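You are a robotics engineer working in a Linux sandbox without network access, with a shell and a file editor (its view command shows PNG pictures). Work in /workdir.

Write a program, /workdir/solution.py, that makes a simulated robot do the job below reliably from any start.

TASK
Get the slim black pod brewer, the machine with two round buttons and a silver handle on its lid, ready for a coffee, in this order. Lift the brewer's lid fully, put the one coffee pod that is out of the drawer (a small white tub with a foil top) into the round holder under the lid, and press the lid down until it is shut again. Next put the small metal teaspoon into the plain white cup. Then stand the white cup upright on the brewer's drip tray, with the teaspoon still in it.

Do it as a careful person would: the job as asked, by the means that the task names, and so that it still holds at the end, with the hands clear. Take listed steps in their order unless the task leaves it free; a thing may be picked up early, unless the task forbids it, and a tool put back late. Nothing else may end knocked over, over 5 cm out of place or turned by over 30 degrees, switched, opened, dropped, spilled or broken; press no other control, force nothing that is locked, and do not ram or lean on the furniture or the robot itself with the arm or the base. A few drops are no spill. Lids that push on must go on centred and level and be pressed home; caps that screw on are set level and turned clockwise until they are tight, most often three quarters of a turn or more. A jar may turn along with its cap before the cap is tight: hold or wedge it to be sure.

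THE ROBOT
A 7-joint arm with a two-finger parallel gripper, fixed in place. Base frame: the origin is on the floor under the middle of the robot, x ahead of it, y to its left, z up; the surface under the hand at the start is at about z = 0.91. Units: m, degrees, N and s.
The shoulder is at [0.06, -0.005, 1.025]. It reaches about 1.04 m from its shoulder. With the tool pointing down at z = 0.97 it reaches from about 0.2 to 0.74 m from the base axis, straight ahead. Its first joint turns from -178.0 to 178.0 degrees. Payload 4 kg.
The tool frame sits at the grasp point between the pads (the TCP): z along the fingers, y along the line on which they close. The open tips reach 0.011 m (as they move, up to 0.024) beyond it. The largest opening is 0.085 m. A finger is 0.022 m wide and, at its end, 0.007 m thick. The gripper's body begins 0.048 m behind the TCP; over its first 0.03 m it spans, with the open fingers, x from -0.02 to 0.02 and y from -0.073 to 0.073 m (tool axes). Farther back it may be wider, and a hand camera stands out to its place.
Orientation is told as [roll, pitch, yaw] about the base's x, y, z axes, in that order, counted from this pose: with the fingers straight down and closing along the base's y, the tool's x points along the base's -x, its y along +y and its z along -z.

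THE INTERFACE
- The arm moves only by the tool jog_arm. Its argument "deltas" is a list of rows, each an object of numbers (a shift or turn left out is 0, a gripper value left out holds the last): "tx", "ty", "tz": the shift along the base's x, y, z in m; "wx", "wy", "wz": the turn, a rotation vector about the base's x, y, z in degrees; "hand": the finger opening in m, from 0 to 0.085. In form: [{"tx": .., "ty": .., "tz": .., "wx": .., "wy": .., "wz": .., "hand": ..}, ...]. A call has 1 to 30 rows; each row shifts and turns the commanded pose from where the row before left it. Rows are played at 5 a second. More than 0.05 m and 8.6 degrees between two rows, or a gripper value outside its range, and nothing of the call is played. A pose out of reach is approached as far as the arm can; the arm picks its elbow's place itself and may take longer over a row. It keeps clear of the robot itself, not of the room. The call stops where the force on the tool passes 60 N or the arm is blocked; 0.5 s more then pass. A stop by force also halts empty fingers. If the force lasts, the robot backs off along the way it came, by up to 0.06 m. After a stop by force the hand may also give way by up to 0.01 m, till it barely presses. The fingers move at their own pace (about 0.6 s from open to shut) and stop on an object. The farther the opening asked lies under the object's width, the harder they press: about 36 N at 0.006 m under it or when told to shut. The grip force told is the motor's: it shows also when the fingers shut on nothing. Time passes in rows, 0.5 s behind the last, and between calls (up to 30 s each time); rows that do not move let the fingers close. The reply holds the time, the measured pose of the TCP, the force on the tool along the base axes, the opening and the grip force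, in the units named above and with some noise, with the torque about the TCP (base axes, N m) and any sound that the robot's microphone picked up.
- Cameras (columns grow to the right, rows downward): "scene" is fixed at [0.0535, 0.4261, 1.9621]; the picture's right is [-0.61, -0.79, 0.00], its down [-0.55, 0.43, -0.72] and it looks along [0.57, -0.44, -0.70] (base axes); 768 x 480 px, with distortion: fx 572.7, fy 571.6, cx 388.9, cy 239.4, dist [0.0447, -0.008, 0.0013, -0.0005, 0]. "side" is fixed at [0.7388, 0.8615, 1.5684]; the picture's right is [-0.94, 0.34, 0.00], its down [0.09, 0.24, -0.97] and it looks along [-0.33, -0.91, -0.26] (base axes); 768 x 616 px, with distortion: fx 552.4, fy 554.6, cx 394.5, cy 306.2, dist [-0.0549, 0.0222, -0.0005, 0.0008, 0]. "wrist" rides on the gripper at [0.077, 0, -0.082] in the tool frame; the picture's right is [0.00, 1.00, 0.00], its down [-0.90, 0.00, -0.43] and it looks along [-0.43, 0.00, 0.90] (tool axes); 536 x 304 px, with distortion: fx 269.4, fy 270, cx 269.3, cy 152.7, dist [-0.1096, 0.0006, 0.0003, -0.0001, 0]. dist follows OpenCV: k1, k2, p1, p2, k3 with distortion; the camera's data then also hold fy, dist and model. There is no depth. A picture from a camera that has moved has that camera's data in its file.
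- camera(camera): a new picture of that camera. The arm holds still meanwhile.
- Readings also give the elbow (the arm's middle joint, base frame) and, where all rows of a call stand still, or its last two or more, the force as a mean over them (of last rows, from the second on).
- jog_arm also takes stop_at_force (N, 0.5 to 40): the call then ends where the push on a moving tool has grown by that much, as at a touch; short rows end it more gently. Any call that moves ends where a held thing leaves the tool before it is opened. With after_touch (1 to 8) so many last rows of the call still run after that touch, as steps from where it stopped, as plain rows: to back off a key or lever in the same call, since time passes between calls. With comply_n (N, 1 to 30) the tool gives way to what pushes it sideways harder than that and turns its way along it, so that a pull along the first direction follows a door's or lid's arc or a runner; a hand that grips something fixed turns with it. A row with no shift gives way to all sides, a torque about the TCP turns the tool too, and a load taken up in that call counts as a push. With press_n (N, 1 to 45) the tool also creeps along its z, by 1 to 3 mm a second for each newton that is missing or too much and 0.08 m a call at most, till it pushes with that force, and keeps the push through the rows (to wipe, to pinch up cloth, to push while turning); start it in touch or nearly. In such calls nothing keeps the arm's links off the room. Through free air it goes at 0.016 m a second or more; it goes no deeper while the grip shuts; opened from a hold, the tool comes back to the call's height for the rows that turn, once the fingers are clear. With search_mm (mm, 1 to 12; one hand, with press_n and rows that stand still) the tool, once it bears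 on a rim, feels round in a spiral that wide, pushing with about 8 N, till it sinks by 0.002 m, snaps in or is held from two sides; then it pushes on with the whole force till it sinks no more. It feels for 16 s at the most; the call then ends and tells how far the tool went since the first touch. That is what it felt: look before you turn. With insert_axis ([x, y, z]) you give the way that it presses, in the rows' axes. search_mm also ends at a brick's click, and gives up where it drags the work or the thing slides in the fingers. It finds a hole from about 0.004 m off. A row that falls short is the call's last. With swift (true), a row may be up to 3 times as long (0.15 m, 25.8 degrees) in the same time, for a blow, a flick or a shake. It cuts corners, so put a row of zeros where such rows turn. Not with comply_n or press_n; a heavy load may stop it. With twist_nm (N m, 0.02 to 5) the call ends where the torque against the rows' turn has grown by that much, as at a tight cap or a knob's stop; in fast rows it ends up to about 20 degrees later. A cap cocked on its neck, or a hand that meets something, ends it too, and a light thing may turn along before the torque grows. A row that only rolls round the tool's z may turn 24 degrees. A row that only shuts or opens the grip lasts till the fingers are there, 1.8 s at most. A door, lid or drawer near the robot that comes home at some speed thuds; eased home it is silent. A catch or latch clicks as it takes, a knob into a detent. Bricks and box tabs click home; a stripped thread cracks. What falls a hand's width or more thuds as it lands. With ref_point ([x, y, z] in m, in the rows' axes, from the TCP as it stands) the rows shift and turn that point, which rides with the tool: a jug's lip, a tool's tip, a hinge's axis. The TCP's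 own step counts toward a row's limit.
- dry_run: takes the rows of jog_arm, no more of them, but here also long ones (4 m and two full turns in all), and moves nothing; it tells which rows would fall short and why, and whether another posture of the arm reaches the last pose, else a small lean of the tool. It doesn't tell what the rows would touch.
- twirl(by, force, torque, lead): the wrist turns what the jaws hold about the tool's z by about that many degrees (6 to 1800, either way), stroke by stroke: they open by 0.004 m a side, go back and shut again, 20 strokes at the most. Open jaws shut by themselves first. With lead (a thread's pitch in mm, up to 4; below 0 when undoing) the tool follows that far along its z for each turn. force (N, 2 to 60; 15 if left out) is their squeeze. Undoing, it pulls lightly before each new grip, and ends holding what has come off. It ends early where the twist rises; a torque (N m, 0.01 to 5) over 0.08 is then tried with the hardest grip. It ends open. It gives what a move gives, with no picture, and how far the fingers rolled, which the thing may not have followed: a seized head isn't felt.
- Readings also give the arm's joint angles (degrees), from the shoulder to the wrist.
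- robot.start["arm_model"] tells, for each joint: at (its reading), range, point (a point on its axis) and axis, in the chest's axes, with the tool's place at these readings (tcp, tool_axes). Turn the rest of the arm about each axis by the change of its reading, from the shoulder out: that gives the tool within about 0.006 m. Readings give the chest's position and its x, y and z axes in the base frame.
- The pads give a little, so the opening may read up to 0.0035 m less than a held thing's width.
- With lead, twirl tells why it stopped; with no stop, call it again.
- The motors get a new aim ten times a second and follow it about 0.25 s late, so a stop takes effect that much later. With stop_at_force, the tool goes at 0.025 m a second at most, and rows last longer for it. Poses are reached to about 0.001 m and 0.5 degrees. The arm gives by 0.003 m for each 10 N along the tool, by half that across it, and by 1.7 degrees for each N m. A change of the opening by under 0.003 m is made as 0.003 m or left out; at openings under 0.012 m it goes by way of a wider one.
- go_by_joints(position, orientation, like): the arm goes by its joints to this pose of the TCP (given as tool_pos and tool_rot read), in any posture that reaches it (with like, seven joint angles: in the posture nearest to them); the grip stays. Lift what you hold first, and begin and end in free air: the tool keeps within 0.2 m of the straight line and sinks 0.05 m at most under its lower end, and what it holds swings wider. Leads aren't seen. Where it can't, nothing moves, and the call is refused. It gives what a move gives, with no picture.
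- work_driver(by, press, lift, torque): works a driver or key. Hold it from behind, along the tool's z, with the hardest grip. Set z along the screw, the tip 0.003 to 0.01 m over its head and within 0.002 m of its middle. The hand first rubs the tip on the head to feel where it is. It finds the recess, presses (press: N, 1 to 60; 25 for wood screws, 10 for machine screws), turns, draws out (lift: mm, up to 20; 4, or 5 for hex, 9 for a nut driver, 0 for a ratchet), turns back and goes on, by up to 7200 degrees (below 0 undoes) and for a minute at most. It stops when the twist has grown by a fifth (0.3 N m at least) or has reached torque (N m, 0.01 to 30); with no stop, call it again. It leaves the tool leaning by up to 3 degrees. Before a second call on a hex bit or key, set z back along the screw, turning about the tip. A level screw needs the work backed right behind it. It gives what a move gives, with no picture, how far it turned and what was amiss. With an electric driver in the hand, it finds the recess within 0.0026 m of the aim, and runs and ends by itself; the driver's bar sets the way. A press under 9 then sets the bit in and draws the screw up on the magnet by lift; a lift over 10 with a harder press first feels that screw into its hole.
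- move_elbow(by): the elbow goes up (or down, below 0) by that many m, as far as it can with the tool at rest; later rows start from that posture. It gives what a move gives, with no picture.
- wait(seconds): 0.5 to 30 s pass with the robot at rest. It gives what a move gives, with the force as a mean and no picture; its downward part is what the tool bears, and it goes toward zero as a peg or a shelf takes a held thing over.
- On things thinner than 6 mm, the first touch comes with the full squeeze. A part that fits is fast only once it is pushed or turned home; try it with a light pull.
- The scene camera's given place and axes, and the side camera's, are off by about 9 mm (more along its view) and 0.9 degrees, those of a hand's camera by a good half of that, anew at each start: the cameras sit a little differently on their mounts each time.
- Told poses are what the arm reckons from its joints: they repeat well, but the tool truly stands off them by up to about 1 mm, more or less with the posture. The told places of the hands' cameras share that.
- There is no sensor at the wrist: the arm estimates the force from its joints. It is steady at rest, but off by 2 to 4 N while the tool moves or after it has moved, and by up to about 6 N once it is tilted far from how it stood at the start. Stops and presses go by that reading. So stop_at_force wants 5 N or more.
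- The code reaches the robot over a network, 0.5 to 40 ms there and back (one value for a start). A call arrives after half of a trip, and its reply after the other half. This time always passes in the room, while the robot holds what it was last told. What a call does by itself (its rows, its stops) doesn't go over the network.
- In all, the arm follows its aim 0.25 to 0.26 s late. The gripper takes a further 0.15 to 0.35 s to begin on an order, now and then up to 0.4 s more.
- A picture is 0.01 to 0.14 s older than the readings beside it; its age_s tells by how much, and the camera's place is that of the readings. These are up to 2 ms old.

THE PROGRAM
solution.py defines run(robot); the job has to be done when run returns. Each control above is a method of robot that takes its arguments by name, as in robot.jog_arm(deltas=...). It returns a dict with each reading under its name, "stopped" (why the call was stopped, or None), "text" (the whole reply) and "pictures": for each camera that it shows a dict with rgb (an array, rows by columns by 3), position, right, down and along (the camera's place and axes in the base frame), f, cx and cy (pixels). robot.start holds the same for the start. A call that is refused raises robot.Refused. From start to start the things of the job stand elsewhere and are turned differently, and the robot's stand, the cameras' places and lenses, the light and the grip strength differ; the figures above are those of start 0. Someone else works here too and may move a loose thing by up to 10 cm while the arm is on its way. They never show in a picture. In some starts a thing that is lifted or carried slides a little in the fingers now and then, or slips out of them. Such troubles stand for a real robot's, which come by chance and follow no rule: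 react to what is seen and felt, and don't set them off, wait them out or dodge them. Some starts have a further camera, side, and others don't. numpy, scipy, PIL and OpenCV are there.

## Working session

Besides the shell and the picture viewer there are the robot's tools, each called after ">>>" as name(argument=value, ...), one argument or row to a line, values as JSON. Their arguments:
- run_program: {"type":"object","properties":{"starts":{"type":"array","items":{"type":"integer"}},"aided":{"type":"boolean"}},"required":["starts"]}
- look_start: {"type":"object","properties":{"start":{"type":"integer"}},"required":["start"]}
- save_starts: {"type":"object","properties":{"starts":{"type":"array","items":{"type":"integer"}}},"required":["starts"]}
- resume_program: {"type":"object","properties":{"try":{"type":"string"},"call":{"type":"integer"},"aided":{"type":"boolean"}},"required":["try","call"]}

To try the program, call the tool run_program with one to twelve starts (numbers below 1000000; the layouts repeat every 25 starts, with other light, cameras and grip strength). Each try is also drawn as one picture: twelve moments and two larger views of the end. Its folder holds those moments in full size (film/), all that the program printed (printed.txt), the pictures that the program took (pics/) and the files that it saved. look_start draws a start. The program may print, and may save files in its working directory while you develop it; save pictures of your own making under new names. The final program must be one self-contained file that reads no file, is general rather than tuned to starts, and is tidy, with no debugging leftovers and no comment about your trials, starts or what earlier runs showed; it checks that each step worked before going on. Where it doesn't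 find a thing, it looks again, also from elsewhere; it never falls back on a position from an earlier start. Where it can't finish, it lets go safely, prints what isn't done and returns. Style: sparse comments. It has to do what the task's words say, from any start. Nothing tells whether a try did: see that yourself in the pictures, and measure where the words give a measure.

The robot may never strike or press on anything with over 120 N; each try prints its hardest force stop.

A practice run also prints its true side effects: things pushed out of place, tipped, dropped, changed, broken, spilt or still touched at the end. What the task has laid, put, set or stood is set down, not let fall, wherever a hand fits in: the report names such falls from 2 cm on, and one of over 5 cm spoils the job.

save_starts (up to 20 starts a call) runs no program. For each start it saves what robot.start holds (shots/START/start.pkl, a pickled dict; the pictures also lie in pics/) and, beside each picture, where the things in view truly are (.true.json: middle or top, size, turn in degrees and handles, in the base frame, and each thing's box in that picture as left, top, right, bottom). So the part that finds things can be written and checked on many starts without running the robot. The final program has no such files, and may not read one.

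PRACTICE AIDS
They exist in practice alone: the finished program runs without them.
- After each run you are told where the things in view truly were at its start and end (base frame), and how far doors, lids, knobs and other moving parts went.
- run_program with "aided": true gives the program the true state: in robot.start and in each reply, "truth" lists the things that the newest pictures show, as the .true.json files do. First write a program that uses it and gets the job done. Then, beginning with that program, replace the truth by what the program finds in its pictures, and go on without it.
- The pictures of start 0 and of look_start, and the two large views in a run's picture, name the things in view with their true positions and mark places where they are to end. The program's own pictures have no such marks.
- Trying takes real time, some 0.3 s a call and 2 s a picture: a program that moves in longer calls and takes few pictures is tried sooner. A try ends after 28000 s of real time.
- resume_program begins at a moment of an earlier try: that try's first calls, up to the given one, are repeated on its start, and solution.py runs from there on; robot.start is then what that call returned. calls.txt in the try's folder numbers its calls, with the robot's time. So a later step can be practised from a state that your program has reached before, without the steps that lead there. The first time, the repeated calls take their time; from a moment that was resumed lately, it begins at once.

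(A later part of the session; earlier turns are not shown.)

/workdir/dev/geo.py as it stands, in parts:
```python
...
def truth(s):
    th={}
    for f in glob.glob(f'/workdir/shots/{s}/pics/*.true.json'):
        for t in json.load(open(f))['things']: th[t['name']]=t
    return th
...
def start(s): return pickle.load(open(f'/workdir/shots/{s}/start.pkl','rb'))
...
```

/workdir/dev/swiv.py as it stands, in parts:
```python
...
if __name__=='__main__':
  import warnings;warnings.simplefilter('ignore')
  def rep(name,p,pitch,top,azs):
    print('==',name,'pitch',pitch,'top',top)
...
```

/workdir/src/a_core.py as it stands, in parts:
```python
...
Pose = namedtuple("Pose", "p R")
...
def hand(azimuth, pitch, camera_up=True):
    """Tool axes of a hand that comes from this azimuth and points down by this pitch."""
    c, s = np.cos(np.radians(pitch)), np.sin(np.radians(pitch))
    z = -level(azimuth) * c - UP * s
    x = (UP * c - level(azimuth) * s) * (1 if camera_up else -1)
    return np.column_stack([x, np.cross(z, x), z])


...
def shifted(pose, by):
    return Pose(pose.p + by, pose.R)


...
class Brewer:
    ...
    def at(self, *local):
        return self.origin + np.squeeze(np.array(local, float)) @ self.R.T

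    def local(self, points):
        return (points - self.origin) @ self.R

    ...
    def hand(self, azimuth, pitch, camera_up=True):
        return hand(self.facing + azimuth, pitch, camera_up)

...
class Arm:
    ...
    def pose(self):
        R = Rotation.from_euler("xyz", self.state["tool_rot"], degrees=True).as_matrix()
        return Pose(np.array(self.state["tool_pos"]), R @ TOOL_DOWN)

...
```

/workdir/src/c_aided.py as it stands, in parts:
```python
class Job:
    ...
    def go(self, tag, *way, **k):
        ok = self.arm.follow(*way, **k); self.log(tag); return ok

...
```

```bash
cd /workdir; ls; ls src dev runs; wc -l src/*; cat src/a_core.py
```

```text
dev
pics
runs
shots
solution.py
src
start0
v
dev:
e1.py
e2.py
e3.py
e4.py
e5.py
fake.py
geo.py
kin.py
mont.py
show.py
swiv.py
tab.py
xlib.py

runs:
003_start1
004_start1
005_start1
006_start1
007_start1
008_start1

src:
a_core.py
c_aided.py
  316 src/a_core.py
  146 src/c_aided.py
  462 total
"""Gets the pod brewer ready: lid up, pod in, lid shut, teaspoon into the cup, cup onto the tray."""
from collections import namedtuple
from itertools import product

import cv2
import numpy as np
from scipy import ndimage, optimize
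from scipy.spatial.transform import Rotation

UP = np.array([0.0, 0.0, 1.0])
TOOL_DOWN = np.diag([-1.0, 1.0, -1.0])
OPEN = 0.085

# Brewer frame: origin under its middle, x out of its front, z up.
PIVOT = np.array([-0.005, 0.0, 0.284])
HOLDER = np.array([0.065, 0.0, 0.252])
TRAY = np.array([0.068, 0.0, 0.0165])
LID_OPEN = 80.0
STAND_HEIGHT = 0.085
STAND = (-0.135, 0.215, -0.06, 0.185)

# Space round the brewer that the arm stays out of, as x, y and z ranges.
KEEP_OUT = [
    (*STAND, -0.3, 0.0),
    (-0.2, 0.5, -0.5, 0.2, -0.5, -STAND_HEIGHT),
    (0.2, 0.25, 0.0, 0.12, -0.1, -0.04),
    (-0.6, 0.05, 0.24, 1.5, -0.5, -0.06),
    (-0.6, 0.08, 0.48, 1.5, -0.5, 0.15),
    (-0.6, -0.15, -1.0, 1.5, -0.5, 1.2),
    (-0.2, 0.07, -0.6, 0.21, 0.585, 1.2),
    (-0.2, 0.0, 0.12, 0.16, 0.555, 0.6),
    (-0.2, -0.09, 0.12, 0.16, 0.39, 0.6),
    (-0.2, 0.09, -0.4, -0.078, -0.1, 0.26),
    (0.09, 0.36, -0.4, -0.165, -0.1, 0.17),
]

Pose = namedtuple("Pose", "p R")
Solid = namedtuple("Solid", "centre R half round")
Tub = namedtuple("Tub", "top bottom height")
POD = Tub(0.0215, 0.0165, 0.044)
CUP = Tub(0.038, 0.028, 0.095)
SPOON_LENGTH = 0.135


class Failed(Exception):
    pass


def unit(v):
    return np.asarray(v, float) / np.linalg.norm(v, axis=-1, keepdims=True)


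def turn(vector):
    return Rotation.from_rotvec(vector).as_matrix()


def turn_of(R):
    return Rotation.from_matrix(R).as_rotvec()


def level(azimuth):
    return np.array([np.cos(np.radians(azimuth)), np.sin(np.radians(azimuth)), 0.0])


def azimuth_of(v):
    return np.degrees(np.arctan2(v[1], v[0]))


def hand(azimuth, pitch, camera_up=True):
    """Tool axes of a hand that comes from this azimuth and points down by this pitch."""
    c, s = np.cos(np.radians(pitch)), np.sin(np.radians(pitch))
    z = -level(azimuth) * c - UP * s
    x = (UP * c - level(azimuth) * s) * (1 if camera_up else -1)
    return np.column_stack([x, np.cross(z, x), z])


def tip_reach(opening):
    return 0.024 - 0.057 + np.sqrt(0.057 ** 2 - (opening / 2 - 0.005) ** 2)


def shifted(pose, by):
    return Pose(pose.p + by, pose.R)


def between(way, step, degrees):
    """The poses along a way, in steps of at most this size, without the first."""
    poses = []
    for a, b in zip(way, way[1:]):
        spin = turn_of(b.R @ a.R.T)
        n = int(np.ceil(max(np.linalg.norm(b.p - a.p) / step, np.degrees(np.linalg.norm(spin)) / degrees, 1)))
        poses += [Pose(a.p + (b.p - a.p) * k / n, turn(spin * k / n) @ a.R) for k in range(1, n + 1)]
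    return poses


class Brewer:
    def __init__(self, origin, facing, lid=0.0):
        self.origin, self.facing, self.lid = np.array(origin, float), facing, lid
        self.R = turn(UP * np.radians(facing))

    def at(self, *local):
        return self.origin + np.squeeze(np.array(local, float)) @ self.R.T

    def local(self, points):
        return (points - self.origin) @ self.R

    def lid_axes(self, angle=None):
        return self.R @ turn([0, -np.radians(self.lid if angle is None else angle), 0])

    def on_lid(self, points, angle=None):
        """Places of points that ride on the lid, given from its hinge."""
        return self.at(PIVOT) + np.asarray(points, float) @ self.lid_axes(angle).T

    def hand(self, azimuth, pitch, camera_up=True):
        return hand(self.facing + azimuth, pitch, camera_up)

    def box(self, ranges, rounded=False):
        low, high = np.reshape(ranges, (3, 2)).T
        return Solid(self.at((low + high) / 2), self.R, (high - low) / 2, rounded)

    def body(self):
        return [self.box((-0.133, 0.133, -0.058, 0.058, 0, TRAY[2])),
                self.box((-0.133, 0.003, -0.058, 0.058, 0, 0.2)),
                self.box((-0.133, 0.02, -0.058, 0.058, 0.185, 0.255)),
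                self.box((-0.127, -0.03, -0.048, 0.048, 0.2, 0.29), True),
                self.box((0.011, 0.119, -0.054, 0.054, 0.175, 0.252), True),
                self.box((0.053, 0.077, -0.012, 0.012, 0.165, 0.18), True)]

    def lid_solids(self):
        parts = [((0.07, 0, -0.0175), (0.06, 0.06, 0.015), True),
                 ((0.015, 0, -0.0175), (0.025, 0.045, 0.015), False),
                 ((0.138, 0, -0.024), (0.015, 0.025, 0.004), False)]
        return [Solid(self.on_lid(centre), self.lid_axes(), np.array(half), rounded) for centre, half, rounded in parts]


def distances(points, solids):
    nearest = np.full(points.shape[:-1], np.inf)
    for solid in solids:
        d = np.abs((points - solid.centre) @ solid.R)
        if solid.round:
            d = np.stack([np.hypot(d[..., 0], d[..., 1]) - solid.half[0], d[..., 2] - solid.half[2]], -1)
        else:
            d = d - solid.half
        nearest = np.minimum(nearest, np.linalg.norm(np.maximum(d, 0), axis=-1) + np.minimum(d.max(-1), 0))
    return nearest


def hand_balls(opening, tips=True):
    """Balls (x, y, z, radius in tool axes) that fill the hand."""
    pad, tip = opening / 2 + 0.004, tip_reach(opening)
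    knuckle = 0.045 + 0.12 * opening
    balls = [(0, 0, -0.07, 0.022), (0, 0, -0.105, 0.038), (-0.046, 0, -0.098, 0.02),
             (0.0835, 0, -0.0955, 0.022), (0.055, 0, -0.11, 0.014), (0.06, 0, -0.15, 0.022)]
    balls += [(0, 0, z, 0.046) for z in (-0.145, -0.185, -0.225, -0.265, -0.31)]
    for side in (-1, 1):
        balls += [(0, side * (pad + 0.004), tip - 0.028, 0.012), (0, side * (pad + 0.012), tip - 0.05, 0.018),
                  (0, side * knuckle, -0.062, 0.018), (0, side * (knuckle - 0.012), -0.085, 0.019),
                  (0.06, side * 0.027, -0.15, 0.022)]
        if tips:
            balls += [(x, side * pad, tip - 0.006, 0.006) for x in (-0.005, 0.005)]
    return np.array(balls)


def clearance(poses, balls, solids):
    p, R = np.array([pose.p for pose in poses]), np.array([pose.R for pose in poses])
    points = p[:, None] + np.einsum("nij,kj->nki", R, balls[:, :3])
    return (distances(points, solids) - balls[:, 3]).min()


def euler(a, b, c):
    return Rotation.from_euler("ZYZ", np.column_stack([a, b, c]), degrees=True).as_matrix()


def euler_angles(R):
    """Both sets of z-y-z angles of these turns."""
    angles = np.degrees([np.arctan2(R[:, 1, 2], R[:, 0, 2]), np.arccos(np.clip(R[:, 2, 2], -1, 1)),
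                         np.arctan2(R[:, 2, 1], -R[:, 2, 0])]).T
    return angles, (angles * [1, -1, 1] + [360, 180, 360]) % 360 - 180


class Linkage:
    """The arm as a ball shoulder, a hinged elbow and a ball wrist."""
    FLANGE = np.diag([-1.0, -1.0, 1.0])

    def __init__(self, start):
        model = start["arm_model"]
        points = np.array(model["point"])
        self.shoulder = np.array([points[0, 0], points[0, 1], points[1, 2]]) + start["chest position"]
        self.upper, self.fore, self.wrist = np.linalg.norm(np.diff([*points[1::2], model["tcp"]], axis=0), axis=1)
        self.low, self.high = np.array(model["range"]).T
        self.mast = [Solid(np.array([-0.09, 0.145, 1.1]), np.eye(3), np.array([0.03, 0.03, 0.4]), True),
                     Solid(np.array([-0.07, 0.12, 1.53]), np.eye(3), np.array([0.09, 0.09, 0.06]), True)]

    def forward(self, q):
        """Tool poses, and points along the upper arm and forearm."""
        upper = euler(q[:, 0], q[:, 1], -q[:, 2])
        fore = upper @ turn(np.outer(np.radians(q[:, 3]), [0, 1, 0]))
        tool = fore @ euler(-q[:, 4], q[:, 5], -q[:, 6]) @ self.FLANGE
        elbow = self.shoulder + self.upper * upper[:, :, 2]
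        wrist = elbow + self.fore * fore[:, :, 2]
        links = [a + (b - a) * f for a, b in ((self.shoulder, elbow), (elbow, wrist)) for f in (0.25, 0.5, 0.75, 1)]
        return [Pose(*pose) for pose in zip(wrist + self.wrist * tool[:, :, 2], tool)], np.stack(links, 1)

    def link_clearance(self, q, solids):
        return distances(self.forward(q)[1], solids + self.mast).min() - 0.06

    def inverse(self, poses, swivel):
        """Joint paths through these poses, one for each branch, with the elbow this far from upright."""
        p, R = np.array([pose.p for pose in poses]), np.array([pose.R for pose in poses])
        reach = p - self.wrist * R[:, :, 2] - self.shoulder
        span = np.linalg.norm(reach, axis=1, keepdims=True)
        if span.max() > self.upper + self.fore - 0.01 or span.min() < 0.2:
            return []
        axis = reach / span
        high = unit(UP - axis[:, 2:] * axis)
        out = np.cos(np.radians(swivel)) * high + np.sin(np.radians(swivel)) * np.cross(high, axis)
        along = (self.upper ** 2 - self.fore ** 2 + span ** 2) / (2 * span)
        elbow = along * axis + np.sqrt(self.upper ** 2 - along ** 2) * out
        z, fore = unit(elbow), unit(reach - elbow)
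        y = unit(np.cross(z, fore))
        upper = np.stack([np.cross(y, z), y, z], -1)
        rest = np.stack([np.cross(y, fore), y, fore], 1) @ R @ self.FLANGE
        bend = np.degrees(np.arccos((z * fore).sum(1)))
        return [np.unwrap(np.column_stack([a * [1, 1, -1], bend, b * [-1, 1, -1]]), period=360, axis=0)
                for a in euler_angles(upper) for b in euler_angles(rest)]

    def posture(self, poses, now, solids):
        """The best joint angles from which to follow these poses, with their cost."""
        best = (np.inf, None)
        for swivel in (15, 0, 30, -15, 45, -30, -45):
            for q in self.inverse(poses, swivel):
                room = np.minimum(q - self.low, self.high - q)
                room[1:, [0, 2]] = 90
                if room.min() < 2 or abs(q[0, [0, 2]]).max() > 140:
                    continue
                cost = (0.002 * abs(q[0] - now).sum() + 0.006 * abs(swivel - 10) + 0.003 * abs(q[0, 2])
                        + 0.04 * np.maximum(20 - room.min(0), 0).sum() + 0.5 * (q[0, 5] < 0))
                if cost < best[0] and self.link_clearance(q, solids) > 0.025:
                    best = (cost, q[0])
        return best


class Arm:
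    def __init__(self, robot):
        self.robot, self.state = robot, robot.start
        self.linkage = Linkage(robot.start)
        self.random = np.random.default_rng(0)

    @property
    def pose(self):
        R = Rotation.from_euler("xyz", self.state["tool_rot"], degrees=True).as_matrix()
        return Pose(np.array(self.state["tool_pos"]), R @ TOOL_DOWN)

    @property
    def joints(self):
        return np.array(self.state["joint angles"])

    @property
    def opening(self):
        return float(np.clip(self.state["grip_width"], 0, OPEN))

    def follow(self, *way, step=0.025, opening=None, touch=None):
        """Moves the tool in straight lines; tells whether it got to the end."""
        poses = [self.pose] + between([self.pose, *way], step, 7)
        rows = [dict(zip(("tx", "ty", "tz", "wx", "wy", "wz"),
                         map(float, (*(b.p - a.p), *np.degrees(turn_of(b.R @ a.R.T))))))
                for a, b in zip(poses, poses[1:])]
        if opening is not None:
            rows[0]["hand"] = float(opening)
        options = {} if touch is None else {"stop_at_force": touch}
        for first in range(0, len(rows), 30):
            self.state = self.robot.jog_arm(deltas=rows[first:first + 30], **options)
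            if self.state["stopped"]:
                return False
        return np.linalg.norm(self.pose.p - way[-1].p) < 0.006

    def grip(self, opening):
        self.state = self.robot.jog_arm(deltas=[{"hand": float(np.clip(opening, 0, OPEN))}])

    def route(self, goal, balls, solids):
        """Joint angles to pass on the way to the goal, clear of the solids."""
        linkage, start = self.linkage, self.joints

        def gap(*corners):
            q = np.vstack([np.linspace(a, b, int(abs(b - a).max() / 4) + 2) for a, b in zip(corners, corners[1:])])
            return min(clearance(linkage.forward(q)[0], balls, solids), linkage.link_clearance(q, solids))

        needed = min(0.03, gap(start, start) - 0.004, gap(goal, goal) - 0.004)
        if gap(start, goal) > needed:
            return [goal]
        for spread in (5, 10, 20, 35):
            share = self.random.uniform(0.1, 0.9, (120, 1))
            vias = start + share * (goal - start) + self.random.normal(0, spread, (120, 7))
            for via in np.clip(vias, linkage.low + 5, linkage.high - 5):
                if gap(via, via) > needed and gap(start, via, goal) > needed:
                    return [via, goal]
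        return None

    def swing(self, pose, goal, balls, solids):
        """Goes to a pose through free air by the joints; tells whether it got there."""
        corners = self.route(goal, balls, solids)
        if corners is None:
            return False
        corners = [self.joints] + corners
        stops = np.vstack([np.linspace(a, b, int(abs(b - a).max() / 50) + 2)[1:] for a, b in zip(corners, corners[1:])])
        for q, stop in zip(stops, self.linkage.forward(stops)[0][:-1] + [pose]):
            angles = Rotation.from_matrix(stop.R @ TOOL_DOWN).as_euler("xyz", degrees=True)
            try:
                self.state = self.robot.go_by_joints(position=stop.p.tolist(), orientation=angles.tolist(),
                                                     like=q.tolist())
            except self.robot.Refused:
                return False
            if self.state["stopped"]:
                return False
        return True
```

```bash
cd /workdir; cat src/c_aided.py; cat dev/fake.py; cat dev/geo.py; cat dev/show.py dev/mont.py
```

```text
class Job:
    def __init__(self, robot):
        self.robot, self.arm = robot, Arm(robot)
        self.things = {}
        self.known = {}
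        self.see()
        self.room = [self.brewer.box(r) for r in KEEP_OUT]

    def see(self, cams=()):
        for c in cams:
            r = self.robot.camera(camera=c)
            for t in r['truth']: self.known[t['name']] = t
        if not cams:
            for t in self.arm.state['truth']: self.known[t['name']] = t
        k = self.known
        self.brewer = Brewer([*k['pod brewer']['centre'][:2], 1.005], k['pod brewer']['yaw'] - 90, k['brewer lid']['now'])
        for n, t in k.items():
            if n in ('dark roast pod', 'teaspoon', 'coffee cup', 'pod brewer'):
                s = (tuple(t['centre']), t['yaw'], t['tilt'])
                if self.things.get(n) != s:
                    self.things[n] = s
                    if n != 'pod brewer': print('      ', n, self.brewer.local(np.array(t['centre'])).round(3), round((t['yaw'] - self.brewer.facing + 180) % 360 - 180), t['tilt'], 'in tool', ((np.array(t['centre']) - self.arm.pose.p) @ self.arm.pose.R).round(3))
                    else: print('      ', n, s)

    def c(self, n):
        return np.array(self.known[n]['centre'])

    def log(self, tag):
        a = self.arm
        print(tag, a.state['time_s'], self.brewer.local(a.pose.p).round(3), 'w', a.state['grip_width'], a.state['grasp_force'], 'q', a.joints.round(), (a.state['stopped'] or '')[:110], a.state.get('heard', ''), 'lid', self.brewer.lid)
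        self.see()

    def solids(self, lid=True, cup=True):
        s = self.room + self.brewer.body() + (self.brewer.lid_solids() if lid else [])
        if cup: s = s + [Solid(self.c('coffee cup'), np.eye(3), np.array([.038, .038, .048]), True)]
        return s

    def start(self, way, tag, **k):
        s = self.solids(**k)
        cost, q = self.arm.linkage.posture(way[:1] + between(way, .03, 10), self.arm.joints, s)
        if q is None: raise Failed('no posture ' + tag)
        ok = self.arm.swing(way[0], q, hand_balls(self.arm.opening), self.solids())
        self.log('swing ' + tag + ' %s cost %.2f want %s' % (ok, cost, q.round()))
        if not ok: raise Failed('no route ' + tag)

    def go(self, tag, *way, **k):
        ok = self.arm.follow(*way, **k); self.log(tag); return ok

    def all(self):
        a, b = self.arm, self.brewer
        self.start([Pose(b.at(.2, .02, .31), b.hand(15, 25))], 'look')
        self.see(['wrist']); a.grip(0); self.see(['wrist'])
        self.go('look2', Pose(b.at(.2, .04, .25), b.hand(10, 10))); self.see(['wrist'])
        b = self.brewer
        H = b.hand(15, 0); tip = 0.011 * H[:, 0] + 0.024 * H[:, 2]
        arc = [Pose(b.on_lid([.139, 0, -.028], x) - tip, H) for x in np.linspace(0, 80.5, 21)]
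        self.go('under', shifted(arc[0], -.012 * UP))
        self.go('lift', *arc, step=.02)
        self.go('back', shifted(arc[-1], -.08 * H[:, 2]), Pose(b.at(.17, .02, .33), b.hand(10, 25)), opening=OPEN)
        self.see(['wrist'])
        P = b.hand(5, 12)
        self.start([Pose(b.at(.21, .01, .12), P)], 'podlook'); self.see(['wrist'])
        off = 0.008 * P[:, 2] - 0.0045 * UP
        for k in range(3):
            g = Pose(self.c('dark roast pod') + .022 * UP - off, P)
            self.go('prepod', shifted(g, -.06 * P[:, 2]), opening=.07); self.see(['wrist'])
            if np.linalg.norm(self.c('dark roast pod') + .022 * UP - off - g.p) < .004: break
        self.go('pod', g, step=.015); self.see(['wrist'])
        a.grip(.037); self.log('grip')
        h = Pose(b.at(HOLDER) + 0.06 * UP - off, P)
        way = [shifted(g, .012 * UP), shifted(g, .012 * UP - .085 * P[:, 2]), shifted(h, .1 * b.R[:, 0]), h]
        for w in way:
            if not self.go('carry', w): self.see(['wrist', 'scene']); return
        self.see(['wrist'])
        self.go('down', shifted(h, -.04 * UP))
        self.go('touch', shifted(h, -.06 * UP), step=.002, touch=5)
        a.grip(.05); self.log('release')
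        self.go('away', shifted(h, -.03 * UP), Pose(b.at(.15, .02, .33), b.hand(10, 25)))
        self.see(['wrist']); a.grip(0)
        H = b.hand(80, 5)
        hook = lambda x, gap=0: Pose(b.on_lid([.151, 0, -.02 + gap], x) - .009 * b.R[:, 0] - .018 * H[:, 2], H)
        way = [shifted(hook(80, .012), -.08 * H[:, 2]), hook(80, .012)] + [hook(x) for x in range(75, 29, -5)]
        way.append(shifted(way[-1], .04 * UP))
        self.start(way, 'hook')
        self.go('hook', *way[1:], step=.02)
        H = b.hand(20, 20)
        press = lambda x: Pose(b.on_lid([.143, 0, -.02], x) + .011 * H[:, 0] - .024 * H[:, 2], H)
        way = [press(x) for x in (45, 35, 25, 15, 6)]
        self.start(way, 'press')
        self.go('press', *way[1:], step=.015)
        self.go('home', press(-3), step=.002, touch=8)
        self.go('away', Pose(b.at(.2, .03, .31), H), opening=OPEN); self.see(['wrist'])
        self.start([Pose(b.at(.2, .12, .19), b.hand(0, 30))], 'spoonlook'); self.see(['wrist'])
        self.go('spoonlook2', Pose(b.at(.1, .15, .17), b.hand(0, 35))); self.see(['wrist'])
        a.grip(.035)
        for k in range(3):
            c = self.c('teaspoon'); az = self.known['teaspoon']['yaw'] + 90; d = level(az)
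            H = hand(az, 73, False)
            G = c - d * .0385; G[2] = c[2] - .002
            g = Pose(G - .023 * H[:, 2] - .008 * H[:, 0], H)
            pre = shifted(g, -.09 * H[:, 2])
            if k == 0: self.start([pre, g], 'prespoon')
            else: self.go('prespoon', pre)
            self.see(['wrist'])
            if np.linalg.norm(self.c('teaspoon') - c) < .004: break
        self.go('spoon', shifted(g, .012 * UP), step=.015); self.see(['wrist'])
        self.go('touch', shifted(g, -.008 * UP), step=.002, touch=6)
        self.go('up', shifted(a.pose, .001 * UP))
        a.grip(0); self.log('grip')
        if not self.go('lift', shifted(g, .03 * UP), step=.015): self.see(['wrist', 'scene']); return
        self.see(['wrist', 'scene'])
        az = b.facing + 90
        I = hand(az, 10, False)
        rim = self.c('coffee cup') + .0475 * UP
        way = [shifted(g, .1 * UP + .03 * d), Pose(rim + .11 * UP - .06 * b.R[:, 0], hand(az, 40, False)), Pose(rim + .115 * UP, I)]
        for w in way:
            if not self.go('carry', w): self.see(['wrist', 'scene']); return
        self.see(['wrist', 'scene'])
        rim = self.c('coffee cup') + .0475 * UP
        self.go('in', Pose(rim + .115 * UP, I), Pose(rim + .022 * UP - .012 * level(az), I), step=.015)
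        a.grip(.025); self.log('release')
        self.go('away', shifted(a.pose, -.04 * I[:, 2] + .02 * UP), Pose(rim + .12 * UP + .05 * level(az), hand(az, 55, False)))
        a.grip(OPEN)
        C = b.hand(0, 5)
        self.start([Pose(rim + .07 * UP + .07 * b.R[:, 0], b.hand(0, 20))], 'cuplook'); self.see(['wrist'])
        for k in range(3):
            c = self.c('coffee cup')
            g = Pose(c + .0225 * UP - .003 * C[:, 2], C)
            self.go('precup', shifted(g, -.07 * C[:, 2])); self.see(['wrist'])
            if np.linalg.norm(self.c('coffee cup') - c) < .004: break
        self.go('cup', g, step=.015); self.see(['wrist'])
        a.grip(.068); self.log('grip')
        t = Pose(b.at(TRAY) + .07 * UP - .003 * C[:, 2], C)
        way = [shifted(g, .026 * UP), shifted(t, .01 * UP + .09 * b.R[:, 0]), shifted(t, .008 * UP)]
        for w in way:
            if not self.go('carry', w, step=.02): self.see(['wrist', 'scene']); return
        self.see(['wrist'])
        self.go('touch', shifted(t, -.01 * UP), step=.002, touch=5)
        a.grip(OPEN); self.log('release')
        self.go('away', shifted(t, -.1 * C[:, 2])); self.see(['wrist'])


def run(robot):
    np.set_printoptions(suppress=True)
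    try: Job(robot).all()
    except Failed as e: print('FAILED', e)
import sys,pickle,json,numpy as np
sys.path.insert(0,'/workdir')
import solution as S
from geo import start,truth
from scipy.spatial.transform import Rotation
class Fake:
    class Refused(Exception):pass
    def __init__(s,n):
        s.start=start(n);s.start['truth']=list(truth(n).values());s.st=dict(s.start);s.arm=S.Arm(s);s.arm.state=s.st;s.L=s.arm.linkage
    def setp(s,p,R,q=None):
        s.st=dict(s.st);s.st['tool_pos']=list(p);s.st['tool_rot']=list(Rotation.from_matrix(R@S.TOOL_DOWN).as_euler('xyz',degrees=True))
        if q is None:
            c=[x[0] for sw in range(-60,61,5) for x in s.L.inverse([S.Pose(p,R)],sw)]
            q=min(c,key=lambda x:((x-s.arm.joints)**2).sum()) if c else s.arm.joints
        s.st['joint angles']=list(q);s.arm.state=s.st;return s.st
    def jog_arm(s,deltas,**k):
        for r in deltas:
            p,R=s.arm.pose
            if 'hand' in r:s.st['grip_width']=r['hand']
            s.setp(p+[r.get(a,0) for a in('tx','ty','tz')],S.turn(np.radians([r.get(a,0) for a in('wx','wy','wz')]))@R)
        return s.st
    def go_by_joints(s,position,orientation,like):
        return s.setp(np.array(position),Rotation.from_euler('xyz',orientation,degrees=True).as_matrix()@S.TOOL_DOWN,like)
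    def camera(s,camera):return s.st
if __name__=='__main__':
    for n in range(3):print('=====',n);S.run(Fake(n))
import json,pickle,glob,numpy as np,cv2
FR={0:(0.6788,0.1344,135),1:(0.6081,0.0636,135),2:(0.535,0.425,180)}
def truth(s):
    th={}
    for f in glob.glob(f'/workdir/shots/{s}/pics/*.true.json'):
        for t in json.load(open(f))['things']: th[t['name']]=t
    return th
def frame(s):
    b=truth(s)['pod brewer']; yaw=np.radians(b['yaw']-90)
    R=np.array([[np.cos(yaw),-np.sin(yaw),0],[np.sin(yaw),np.cos(yaw),0],[0,0,1]])
    return R,np.array([*b['centre'][:2],0])
def start(s): return pickle.load(open(f'/workdir/shots/{s}/start.pkl','rb'))
class Cam:
    def __init__(s,p,fr=None):
        s.R=np.array([p['right'],p['down'],p['along']],float); s.t=np.array(p['position'],float)
        if fr is not None:
            s.R=s.R@fr[0]; s.t=fr[0].T@(s.t-fr[1])
        s.K=np.array([[p['f'],0,p['cx']],[0,p.get('fy',p['f']),p['cy']],[0,0,1.]]); s.d=np.array(p.get('dist',[0]*5),float); s.rgb=p.get('rgb')
    def proj(s,P):
        P=np.asarray(P,float).reshape(-1,3); X=(P-s.t)@s.R.T
        return cv2.projectPoints(X,np.zeros(3),np.zeros(3),s.K,s.d)[0].reshape(-1,2)
    def ray(s,px):
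        n=cv2.undistortPoints(np.asarray(px,float).reshape(-1,1,2),s.K,s.d).reshape(-1,2)
        d=np.c_[n,np.ones(len(n))]@s.R
        return d/np.linalg.norm(d,axis=1)[:,None]
    def onz(s,px,z):
        d=s.ray(px); return s.t+d*((z-s.t[2])/d[:,2])[:,None]
def tri(obs):
    A=np.zeros((3,3));b=np.zeros(3)
    for c,px in obs:
        d=c.ray(px)[0];M=np.eye(3)-np.outer(d,d);A+=M;b+=M@c.t
    P=np.linalg.solve(A,b)
    return P,[float(np.round(np.linalg.norm(c.proj(P)[0]-px),1)) for c,px in obs]
def cam(s,n): return Cam(start(s)['pictures'][n],frame(s))
def loadcam(png,fr=None):
    p=json.load(open(png[:-4]+'.json')); p['rgb']=cv2.imread(png)[:,:,::-1].copy(); return Cam(p,fr)
import sys,glob
from mont import *
def g(x,gam=.7): return (255*(cv2.imread(x)/255.)**gam).astype(np.uint8)
def show(run,cam,idx,out,cols,sc,crop=None):
    f=sorted(glob.glob(f'/workdir/runs/{run}*/pics/*{cam}.png'))
    if idx is not None: f=[f[i] for i in idx]
    mont([g(x) if crop is None else g(x)[crop[1]:crop[3],crop[0]:crop[2]] for x in f],f'/workdir/v/{out}.png',cols,sc,[x[-13:] for x in f])
import cv2,sys,numpy as np
def mont(files,out,cols=3,scale=1.0,labels=None):
    ims=[cv2.imread(f) if isinstance(f,str) else f for f in files]
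    ims=[cv2.resize(i,None,fx=scale,fy=scale,interpolation=cv2.INTER_AREA if scale<1 else cv2.INTER_CUBIC) for i in ims]
    h=max(i.shape[0] for i in ims);w=max(i.shape[1] for i in ims)
    rows=(len(ims)+cols-1)//cols
    M=np.zeros((rows*h,cols*w,3),np.uint8)
    for k,i in enumerate(ims):
        r,c=divmod(k,cols);M[r*h:r*h+i.shape[0],c*w:c*w+i.shape[1]]=i
        if labels is not None: cv2.putText(M,str(labels[k]),(c*w+3,r*h+16),0,0.5,(0,255,255),1)
    cv2.imwrite(out,M)
```

View /workdir/start0/pics/000_scene.png

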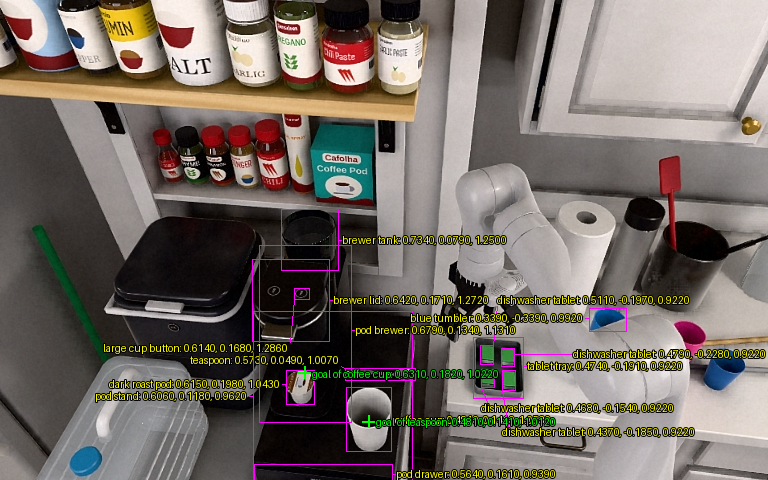

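```bash
cd /workdir/dev; time python3 fake.py 2>&1 | grep -E '===|swing|FAIL'; python3 -c "
from geo import *
s=start(1); print(s.keys()); print(s['text']); print(json.dumps(list(truth(1).values()),indent=0)[:200])
for k,v in truth(1).items(): print(v)
"
```

```text
===== 0
swing look True cost 0.53 want [ 61.  20.  -0.  65.  65.  93. -86.] 0.0 [0.2  0.02 0.31] w 0.0853 0.0 q [ 61.  20.  -0.  65.  65.  93. -86.]   lid 0.0
swing podlook True cost 0.26 want [  64.   38.   -0.   84.   72.   95. -124.] 0.0 [0.21 0.01 0.12] w 0.085 0.0 q [  64.   38.   -0.   84.   72.   95. -124.]   lid 0.0
swing hook True cost 1.26 want [ 55.  -9.  60.  89. -68.  42.  75.] 0.0 [0.037 0.096 0.44 ] w 0.0 0.0 q [ 55.  -9.  60.  89. -68.  42.  75.]   lid 0.0
swing press True cost 1.08 want [ 53.  17.  -0.  59.  68.  84. -73.] 0.0 [0.128 0.006 0.39 ] w 0.0 0.0 q [ 53.  17.  -0.  59.  68.  84. -73.]   lid 0.0
swing spoonlook True cost 0.17 want [  62.   17.   -0.   87.   57.   97. -111.] 0.0 [0.2  0.12 0.19] w 0.085 0.0 q [  62.   17.   -0.   87.   57.   97. -111.]   lid 0.0
swing prespoon True cost 0.42 want [  -1.   20.   -0.   72.  -12.   77. -133.] 0.0 [0.015 0.122 0.11 ] w 0.035 0.0 q [  -1.   20.   -0.   72.  -12.   77. -133.]   lid 0.0
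swing cuplook True cost 0.61 want [  67.   21.    0.   96.   62.   99. -123.] 0.0 [0.215 0.135 0.166] w 0.085 0.0 q [  67.   21.    0.   96.   62.   99. -123.]   lid 0.0
===== 1
swing look False cost 1.24 want [ 18.  11. -60.  83.  74. 106. -96.] 0.0 [-0.052  0.236  0.124] w 0.0851 0.1 q [  -7.   18.   18.   71.   -5.   92. -157.]   lid 0.0
FAILED no route look
===== 2
swing look True cost 1.18 want [ 20.   9. -81.  87.  74.  87. -87.] 0.0 [0.2  0.02 0.31] w 0.0851 0.2 q [ 20.   9. -81.  87.  74.  87. -87.]   lid 0.0
swing podlook True cost 0.62 want [  72.   26.  -32.  111.   87.   96. -136.] 0.0 [0.21 0.01 0.12] w 0.085 0.2 q [  72.   26.  -32.  111.   87.   96. -136.]   lid 0.0
swing hook True cost 0.92 want [  4.  10.  -0.  74. -83.  77.  83.] 0.0 [0.037 0.096 0.44 ] w 0.0 0.2 q [  4.  10.  -0.  74. -83.  77.  83.]   lid 0.0
swing press True cost 1.30 want [ 10.   9. -80.  77.  74.  73. -71.] 0.0 [0.128 0.006 0.39 ] w 0.0 0.2 q [ 10.   9. -80.  77.  74.  73. -71.]   lid 0.0
swing spoonlook True cost 0.60 want [   9.   10.  -91.  107.   68.   92. -111.] 0.0 [0.2  0.12 0.19] w 0.085 0.2 q [   9.   10.  -91.  107.   68.   92. -111.]   lid 0.0
swing prespoon True cost 0.66 want [  25.   27.   -0.   60.  -15.   85. -114.] 0.0 [0.015 0.122 0.11 ] w 0.035 0.2 q [  25.   27.   -0.   60.  -15.   85. -114.]   lid 0.0
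swing cuplook True cost 0.99 want [  29.   12.  -77.  119.   74.   98. -127.] 0.0 [0.215 0.135 0.166] w 0.085 0.2 q [  29.   12.  -77.  119.   74.   98. -127.]   lid 0.0
dict_keys(['stopped', 'text', 'time_s', 'tool_pos', 'tool_rot', 'force', 'moment', 'grip_width', 'grasp_force', 'joint angles', 'elbow', 'chest position', 'chest axes', 'pictures', 'arm_model'])
time_s: 0.0
tool_pos: [0.478, -0.1393, 1.1294]
tool_rot: [0.0, 0.0, 0.0]
force: [0.0, 0.0, 0.0]
moment: [0.0, 0.0, 0.0]
grip_width: 0.0851
grasp_force: 0.1
joint angles: [-6.9, 17.5, 17.5, 70.7, -5.2, 92.5, -156.7]
elbow: [0.1869, -0.021, 1.4251]
chest position: [-0.0, 0.0, 1.0246]
chest axes: [[1.0, 0.0, 0.0], [0.0, 1.0, 0.0], [0.0, 0.0, 1.0]]
[
{
"name": "brewer lid",
"centre": [
0.571,
0.1,
1.272
],
"handles": [
[
0.513,
0.159,
1.265
]
],
"moves": "turns",
"axis": [
0.71,
0.71,
0.0
],
"pivot": [
0.612,
0.06,
1.289
],
"now": 0.0,
"shut_ope
{'name': 'brewer lid', 'centre': [0.571, 0.1, 1.272], 'handles': [[0.513, 0.159, 1.265]], 'moves': 'turns', 'axis': [0.71, 0.71, 0.0], 'pivot': [0.612, 0.06, 1.289], 'now': 0.0, 'shut_open': [0.0, 80.0], 'box': [225, 253, 312, 350]}
{'name': 'dark roast pod', 'centre': [0.544, 0.127, 1.043], 'size': [0.043, 0.041, 0.044], 'yaw': 135.0, 'tilt': 0, 'foot_top_z': [1.021, 1.065], 'box': [269, 369, 300, 405]}
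{'name': 'teaspoon', 'centre': [0.502, -0.021, 1.007], 'size': [0.018, 0.135, 0.005], 'yaw': 135.0, 'tilt': 0, 'foot_top_z': [1.005, 1.01], 'box': [329, 348, 405, 361]}
{'name': 'coffee cup', 'centre': [0.41, 0.071, 1.053], 'size': [0.076, 0.074, 0.095], 'yaw': 135.0, 'tilt': 0, 'foot_top_z': [1.005, 1.1], 'box': [344, 378, 393, 444]}
{'name': "brewer's drip tray", 'top': [0.56, 0.112, 1.022], 'size': [0.11, 0.1], 'yaw': 135.0}
{'name': 'pod brewer', 'centre': [0.608, 0.064, 1.131], 'size': [0.115, 0.265, 0.252], 'yaw': -135.0, 'tilt': 0, 'foot_top_z': [1.005, 1.257], 'box': [234, 226, 325, 424]}
{'name': 'dishwasher tablet', 'centre': [0.409, -0.298, 0.922], 'size': [0.036, 0.026, 0.017], 'yaw': 135.0, 'tilt': 0, 'foot_top_z': [0.914, 0.931], 'box': [487, 307, 503, 325]}
{'name': 'pod stand', 'centre': [0.536, 0.048, 0.962], 'size': [0.245, 0.35, 0.085], 'yaw': -135.0, 'tilt': 0, 'foot_top_z': [0.92, 1.005], 'box': [246, 289, 403, 478]}
{'name': 'tablet tray', 'centre': [0.403, -0.262, 0.922], 'size': [0.13, 0.1, 0.025], 'yaw': 135.0, 'tilt': 0, 'foot_top_z': [0.91, 0.935], 'box': [458, 299, 517, 361]}
{'name': 'brewer tank', 'centre': [0.663, 0.008, 1.25], 'size': [0.096, 0.096, 0.09], 'yaw': -135.0, 'tilt': 0, 'foot_top_z': [1.205, 1.295], 'box': [241, 190, 309, 257]}
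{'name': 'large cup button', 'centre': [0.543, 0.098, 1.286], 'handles': [[0.543, 0.098, 1.288]], 'moves': 'slides', 'axis': [0.0, 0.0, -1.0], 'now': -0.0, 'shut_open': [0.0, 0.002], 'box': [275, 286, 291, 300]}
{'name': 'pod drawer', 'centre': [0.493, 0.09, 0.939], 'handles': [[0.391, 0.192, 0.95]], 'moves': 'slides', 'axis': [-0.71, 0.71, 0.0], 'now': 0.0, 'shut_open': [0.0, 0.25], 'box': [248, 470, 401, 482]}
{'name': 'coffee pod box', 'centre': [0.727, -0.122, 1.332], 'size': [0.11, 0.085, 0.12], 'yaw': -135.0, 'tilt': 0, 'foot_top_z': [1.272, 1.392], 'box': [263, 102, 341, 179]}
real	0m13.529s
user	0m12.965s
sys	0m0.144s
```

```bash
cd /workdir/src; python3 - <<'E'
s=open('c_aided.py').read()
s=s.replace("""        self.start([Pose(b.at(.2, .02, .31), b.hand(15, 25))], 'look')""","""        print('start', b.local(a.pose.p).round(3))
        if b.local(a.pose.p)[0] < .1:
            self.go('out', shifted(a.pose, (.12 - b.local(a.pose.p)[0]) * b.R[:, 0] + .08 * UP + .05 * b.R[:, 1]), step=.04)
        self.start([Pose(b.at(.2, .02, .31), b.hand(15, 25))], 'look')""")
open('c_aided.py','w').write(s)
s=open('a_core.py').read()
s=s.replace("""from collections import namedtuple""","""import warnings
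from collections import namedtuple""").replace("""UP = np.array""","""warnings.filterwarnings("ignore", "Gimbal lock")

UP = np.array""",1)
open('a_core.py','w').write(s)
E
cat a_core.py c_aided.py > ../solution.py; cd ../dev; time python3 fake.py 2>&1 | grep -E '===|swing|FAIL|start'
```

```text
===== 0
start [-0.03   0.3    0.124]
swing look True cost 0.59 want [ 61.  20.  -0.  65.  65.  93. -86.] 0.0 [0.2  0.02 0.31] w 0.0853 0.0 q [ 61.  20.  -0.  65.  65.  93. -86.]   lid 0.0
swing podlook True cost 0.26 want [  64.   38.   -0.   84.   72.   95. -124.] 0.0 [0.21 0.01 0.12] w 0.085 0.0 q [  64.   38.   -0.   84.   72.   95. -124.]   lid 0.0
swing hook True cost 1.26 want [ 55.  -9.  60.  89. -68.  42.  75.] 0.0 [0.037 0.096 0.44 ] w 0.0 0.0 q [ 55.  -9.  60.  89. -68.  42.  75.]   lid 0.0
swing press True cost 1.08 want [ 53.  17.  -0.  59.  68.  84. -73.] 0.0 [0.128 0.006 0.39 ] w 0.0 0.0 q [ 53.  17.  -0.  59.  68.  84. -73.]   lid 0.0
swing spoonlook True cost 0.17 want [  62.   17.   -0.   87.   57.   97. -111.] 0.0 [0.2  0.12 0.19] w 0.085 0.0 q [  62.   17.   -0.   87.   57.   97. -111.]   lid 0.0
swing prespoon True cost 0.42 want [  -1.   20.   -0.   72.  -12.   77. -133.] 0.0 [0.015 0.122 0.11 ] w 0.035 0.0 q [  -1.   20.   -0.   72.  -12.   77. -133.]   lid 0.0
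swing cuplook True cost 0.61 want [  67.   21.    0.   96.   62.   99. -123.] 0.0 [0.215 0.135 0.166] w 0.085 0.0 q [  67.   21.    0.   96.   62.   99. -123.]   lid 0.0
===== 1
start [-0.052  0.236  0.124]
swing look True cost 1.20 want [ 18.  11. -60.  83.  74. 106. -96.] 0.0 [0.2  0.02 0.31] w 0.0851 0.1 q [ 18.  11. -60.  83.  74. 106. -96.]   lid 0.0
swing podlook True cost 0.58 want [  68.   28.    0.  104.   69.   95. -134.] 0.0 [0.21 0.01 0.12] w 0.085 0.1 q [  68.   28.    0.  104.   69.   95. -134.]   lid 0.0
swing hook True cost 1.29 want [ 40. -18.  52.  92. -61.  50.  74.] 0.0 [0.037 0.096 0.44 ] w 0.0 0.1 q [ 40. -18.  52.  92. -61.  50.  74.]   lid 0.0
swing press True cost 0.98 want [ 55.   3.   0.  77.  68.  84. -77.] 0.0 [0.128 0.006 0.39 ] w 0.0 0.1 q [ 55.   3.   0.  77.  68.  84. -77.]   lid 0.0
swing spoonlook True cost 1.30 want [   8.   11.  -70.  102.   60.  110. -124.] 0.0 [0.2  0.12 0.19] w 0.085 0.1 q [   8.   11.  -70.  102.   60.  110. -124.]   lid 0.0
swing prespoon True cost 0.61 want [ -11.   11.   -0.   84.  -14.   76. -122.] 0.0 [0.015 0.122 0.11 ] w 0.035 0.1 q [ -11.   11.   -0.   84.  -14.   76. -122.]   lid 0.0
swing cuplook True cost 1.62 want [  29.   15.  -54.  112.   61.  114. -137.] 0.0 [0.215 0.135 0.166] w 0.085 0.1 q [  29.   15.  -54.  112.   61.  114. -137.]   lid 0.0
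===== 2
start [0.046 0.339 0.125]
swing look True cost 1.25 want [ 20.   9. -81.  87.  74.  87. -87.] 0.0 [0.2  0.02 0.31] w 0.0851 0.2 q [ 20.   9. -81.  87.  74.  87. -87.]   lid 0.0
swing podlook True cost 0.62 want [  72.   26.  -32.  111.   87.   96. -136.] 0.0 [0.21 0.01 0.12] w 0.085 0.2 q [  72.   26.  -32.  111.   87.   96. -136.]   lid 0.0
swing hook True cost 0.92 want [  4.  10.  -0.  74. -83.  77.  83.] 0.0 [0.037 0.096 0.44 ] w 0.0 0.2 q [  4.  10.  -0.  74. -83.  77.  83.]   lid 0.0
swing press True cost 1.30 want [ 10.   9. -80.  77.  74.  73. -71.] 0.0 [0.128 0.006 0.39 ] w 0.0 0.2 q [ 10.   9. -80.  77.  74.  73. -71.]   lid 0.0
swing spoonlook True cost 0.60 want [   9.   10.  -91.  107.   68.   92. -111.] 0.0 [0.2  0.12 0.19] w 0.085 0.2 q [   9.   10.  -91.  107.   68.   92. -111.]   lid 0.0
swing prespoon True cost 0.66 want [  25.   27.   -0.   60.  -15.   85. -114.] 0.0 [0.015 0.122 0.11 ] w 0.035 0.2 q [  25.   27.   -0.   60.  -15.   85. -114.]   lid 0.0
swing cuplook True cost 0.99 want [  29.   12.  -77.  119.   74.   98. -127.] 0.0 [0.215 0.135 0.166] w 0.085 0.2 q [  29.   12.  -77.  119.   74.   98. -127.]   lid 0.0
real	0m14.944s
user	0m14.993s
sys	0m0.077s
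```

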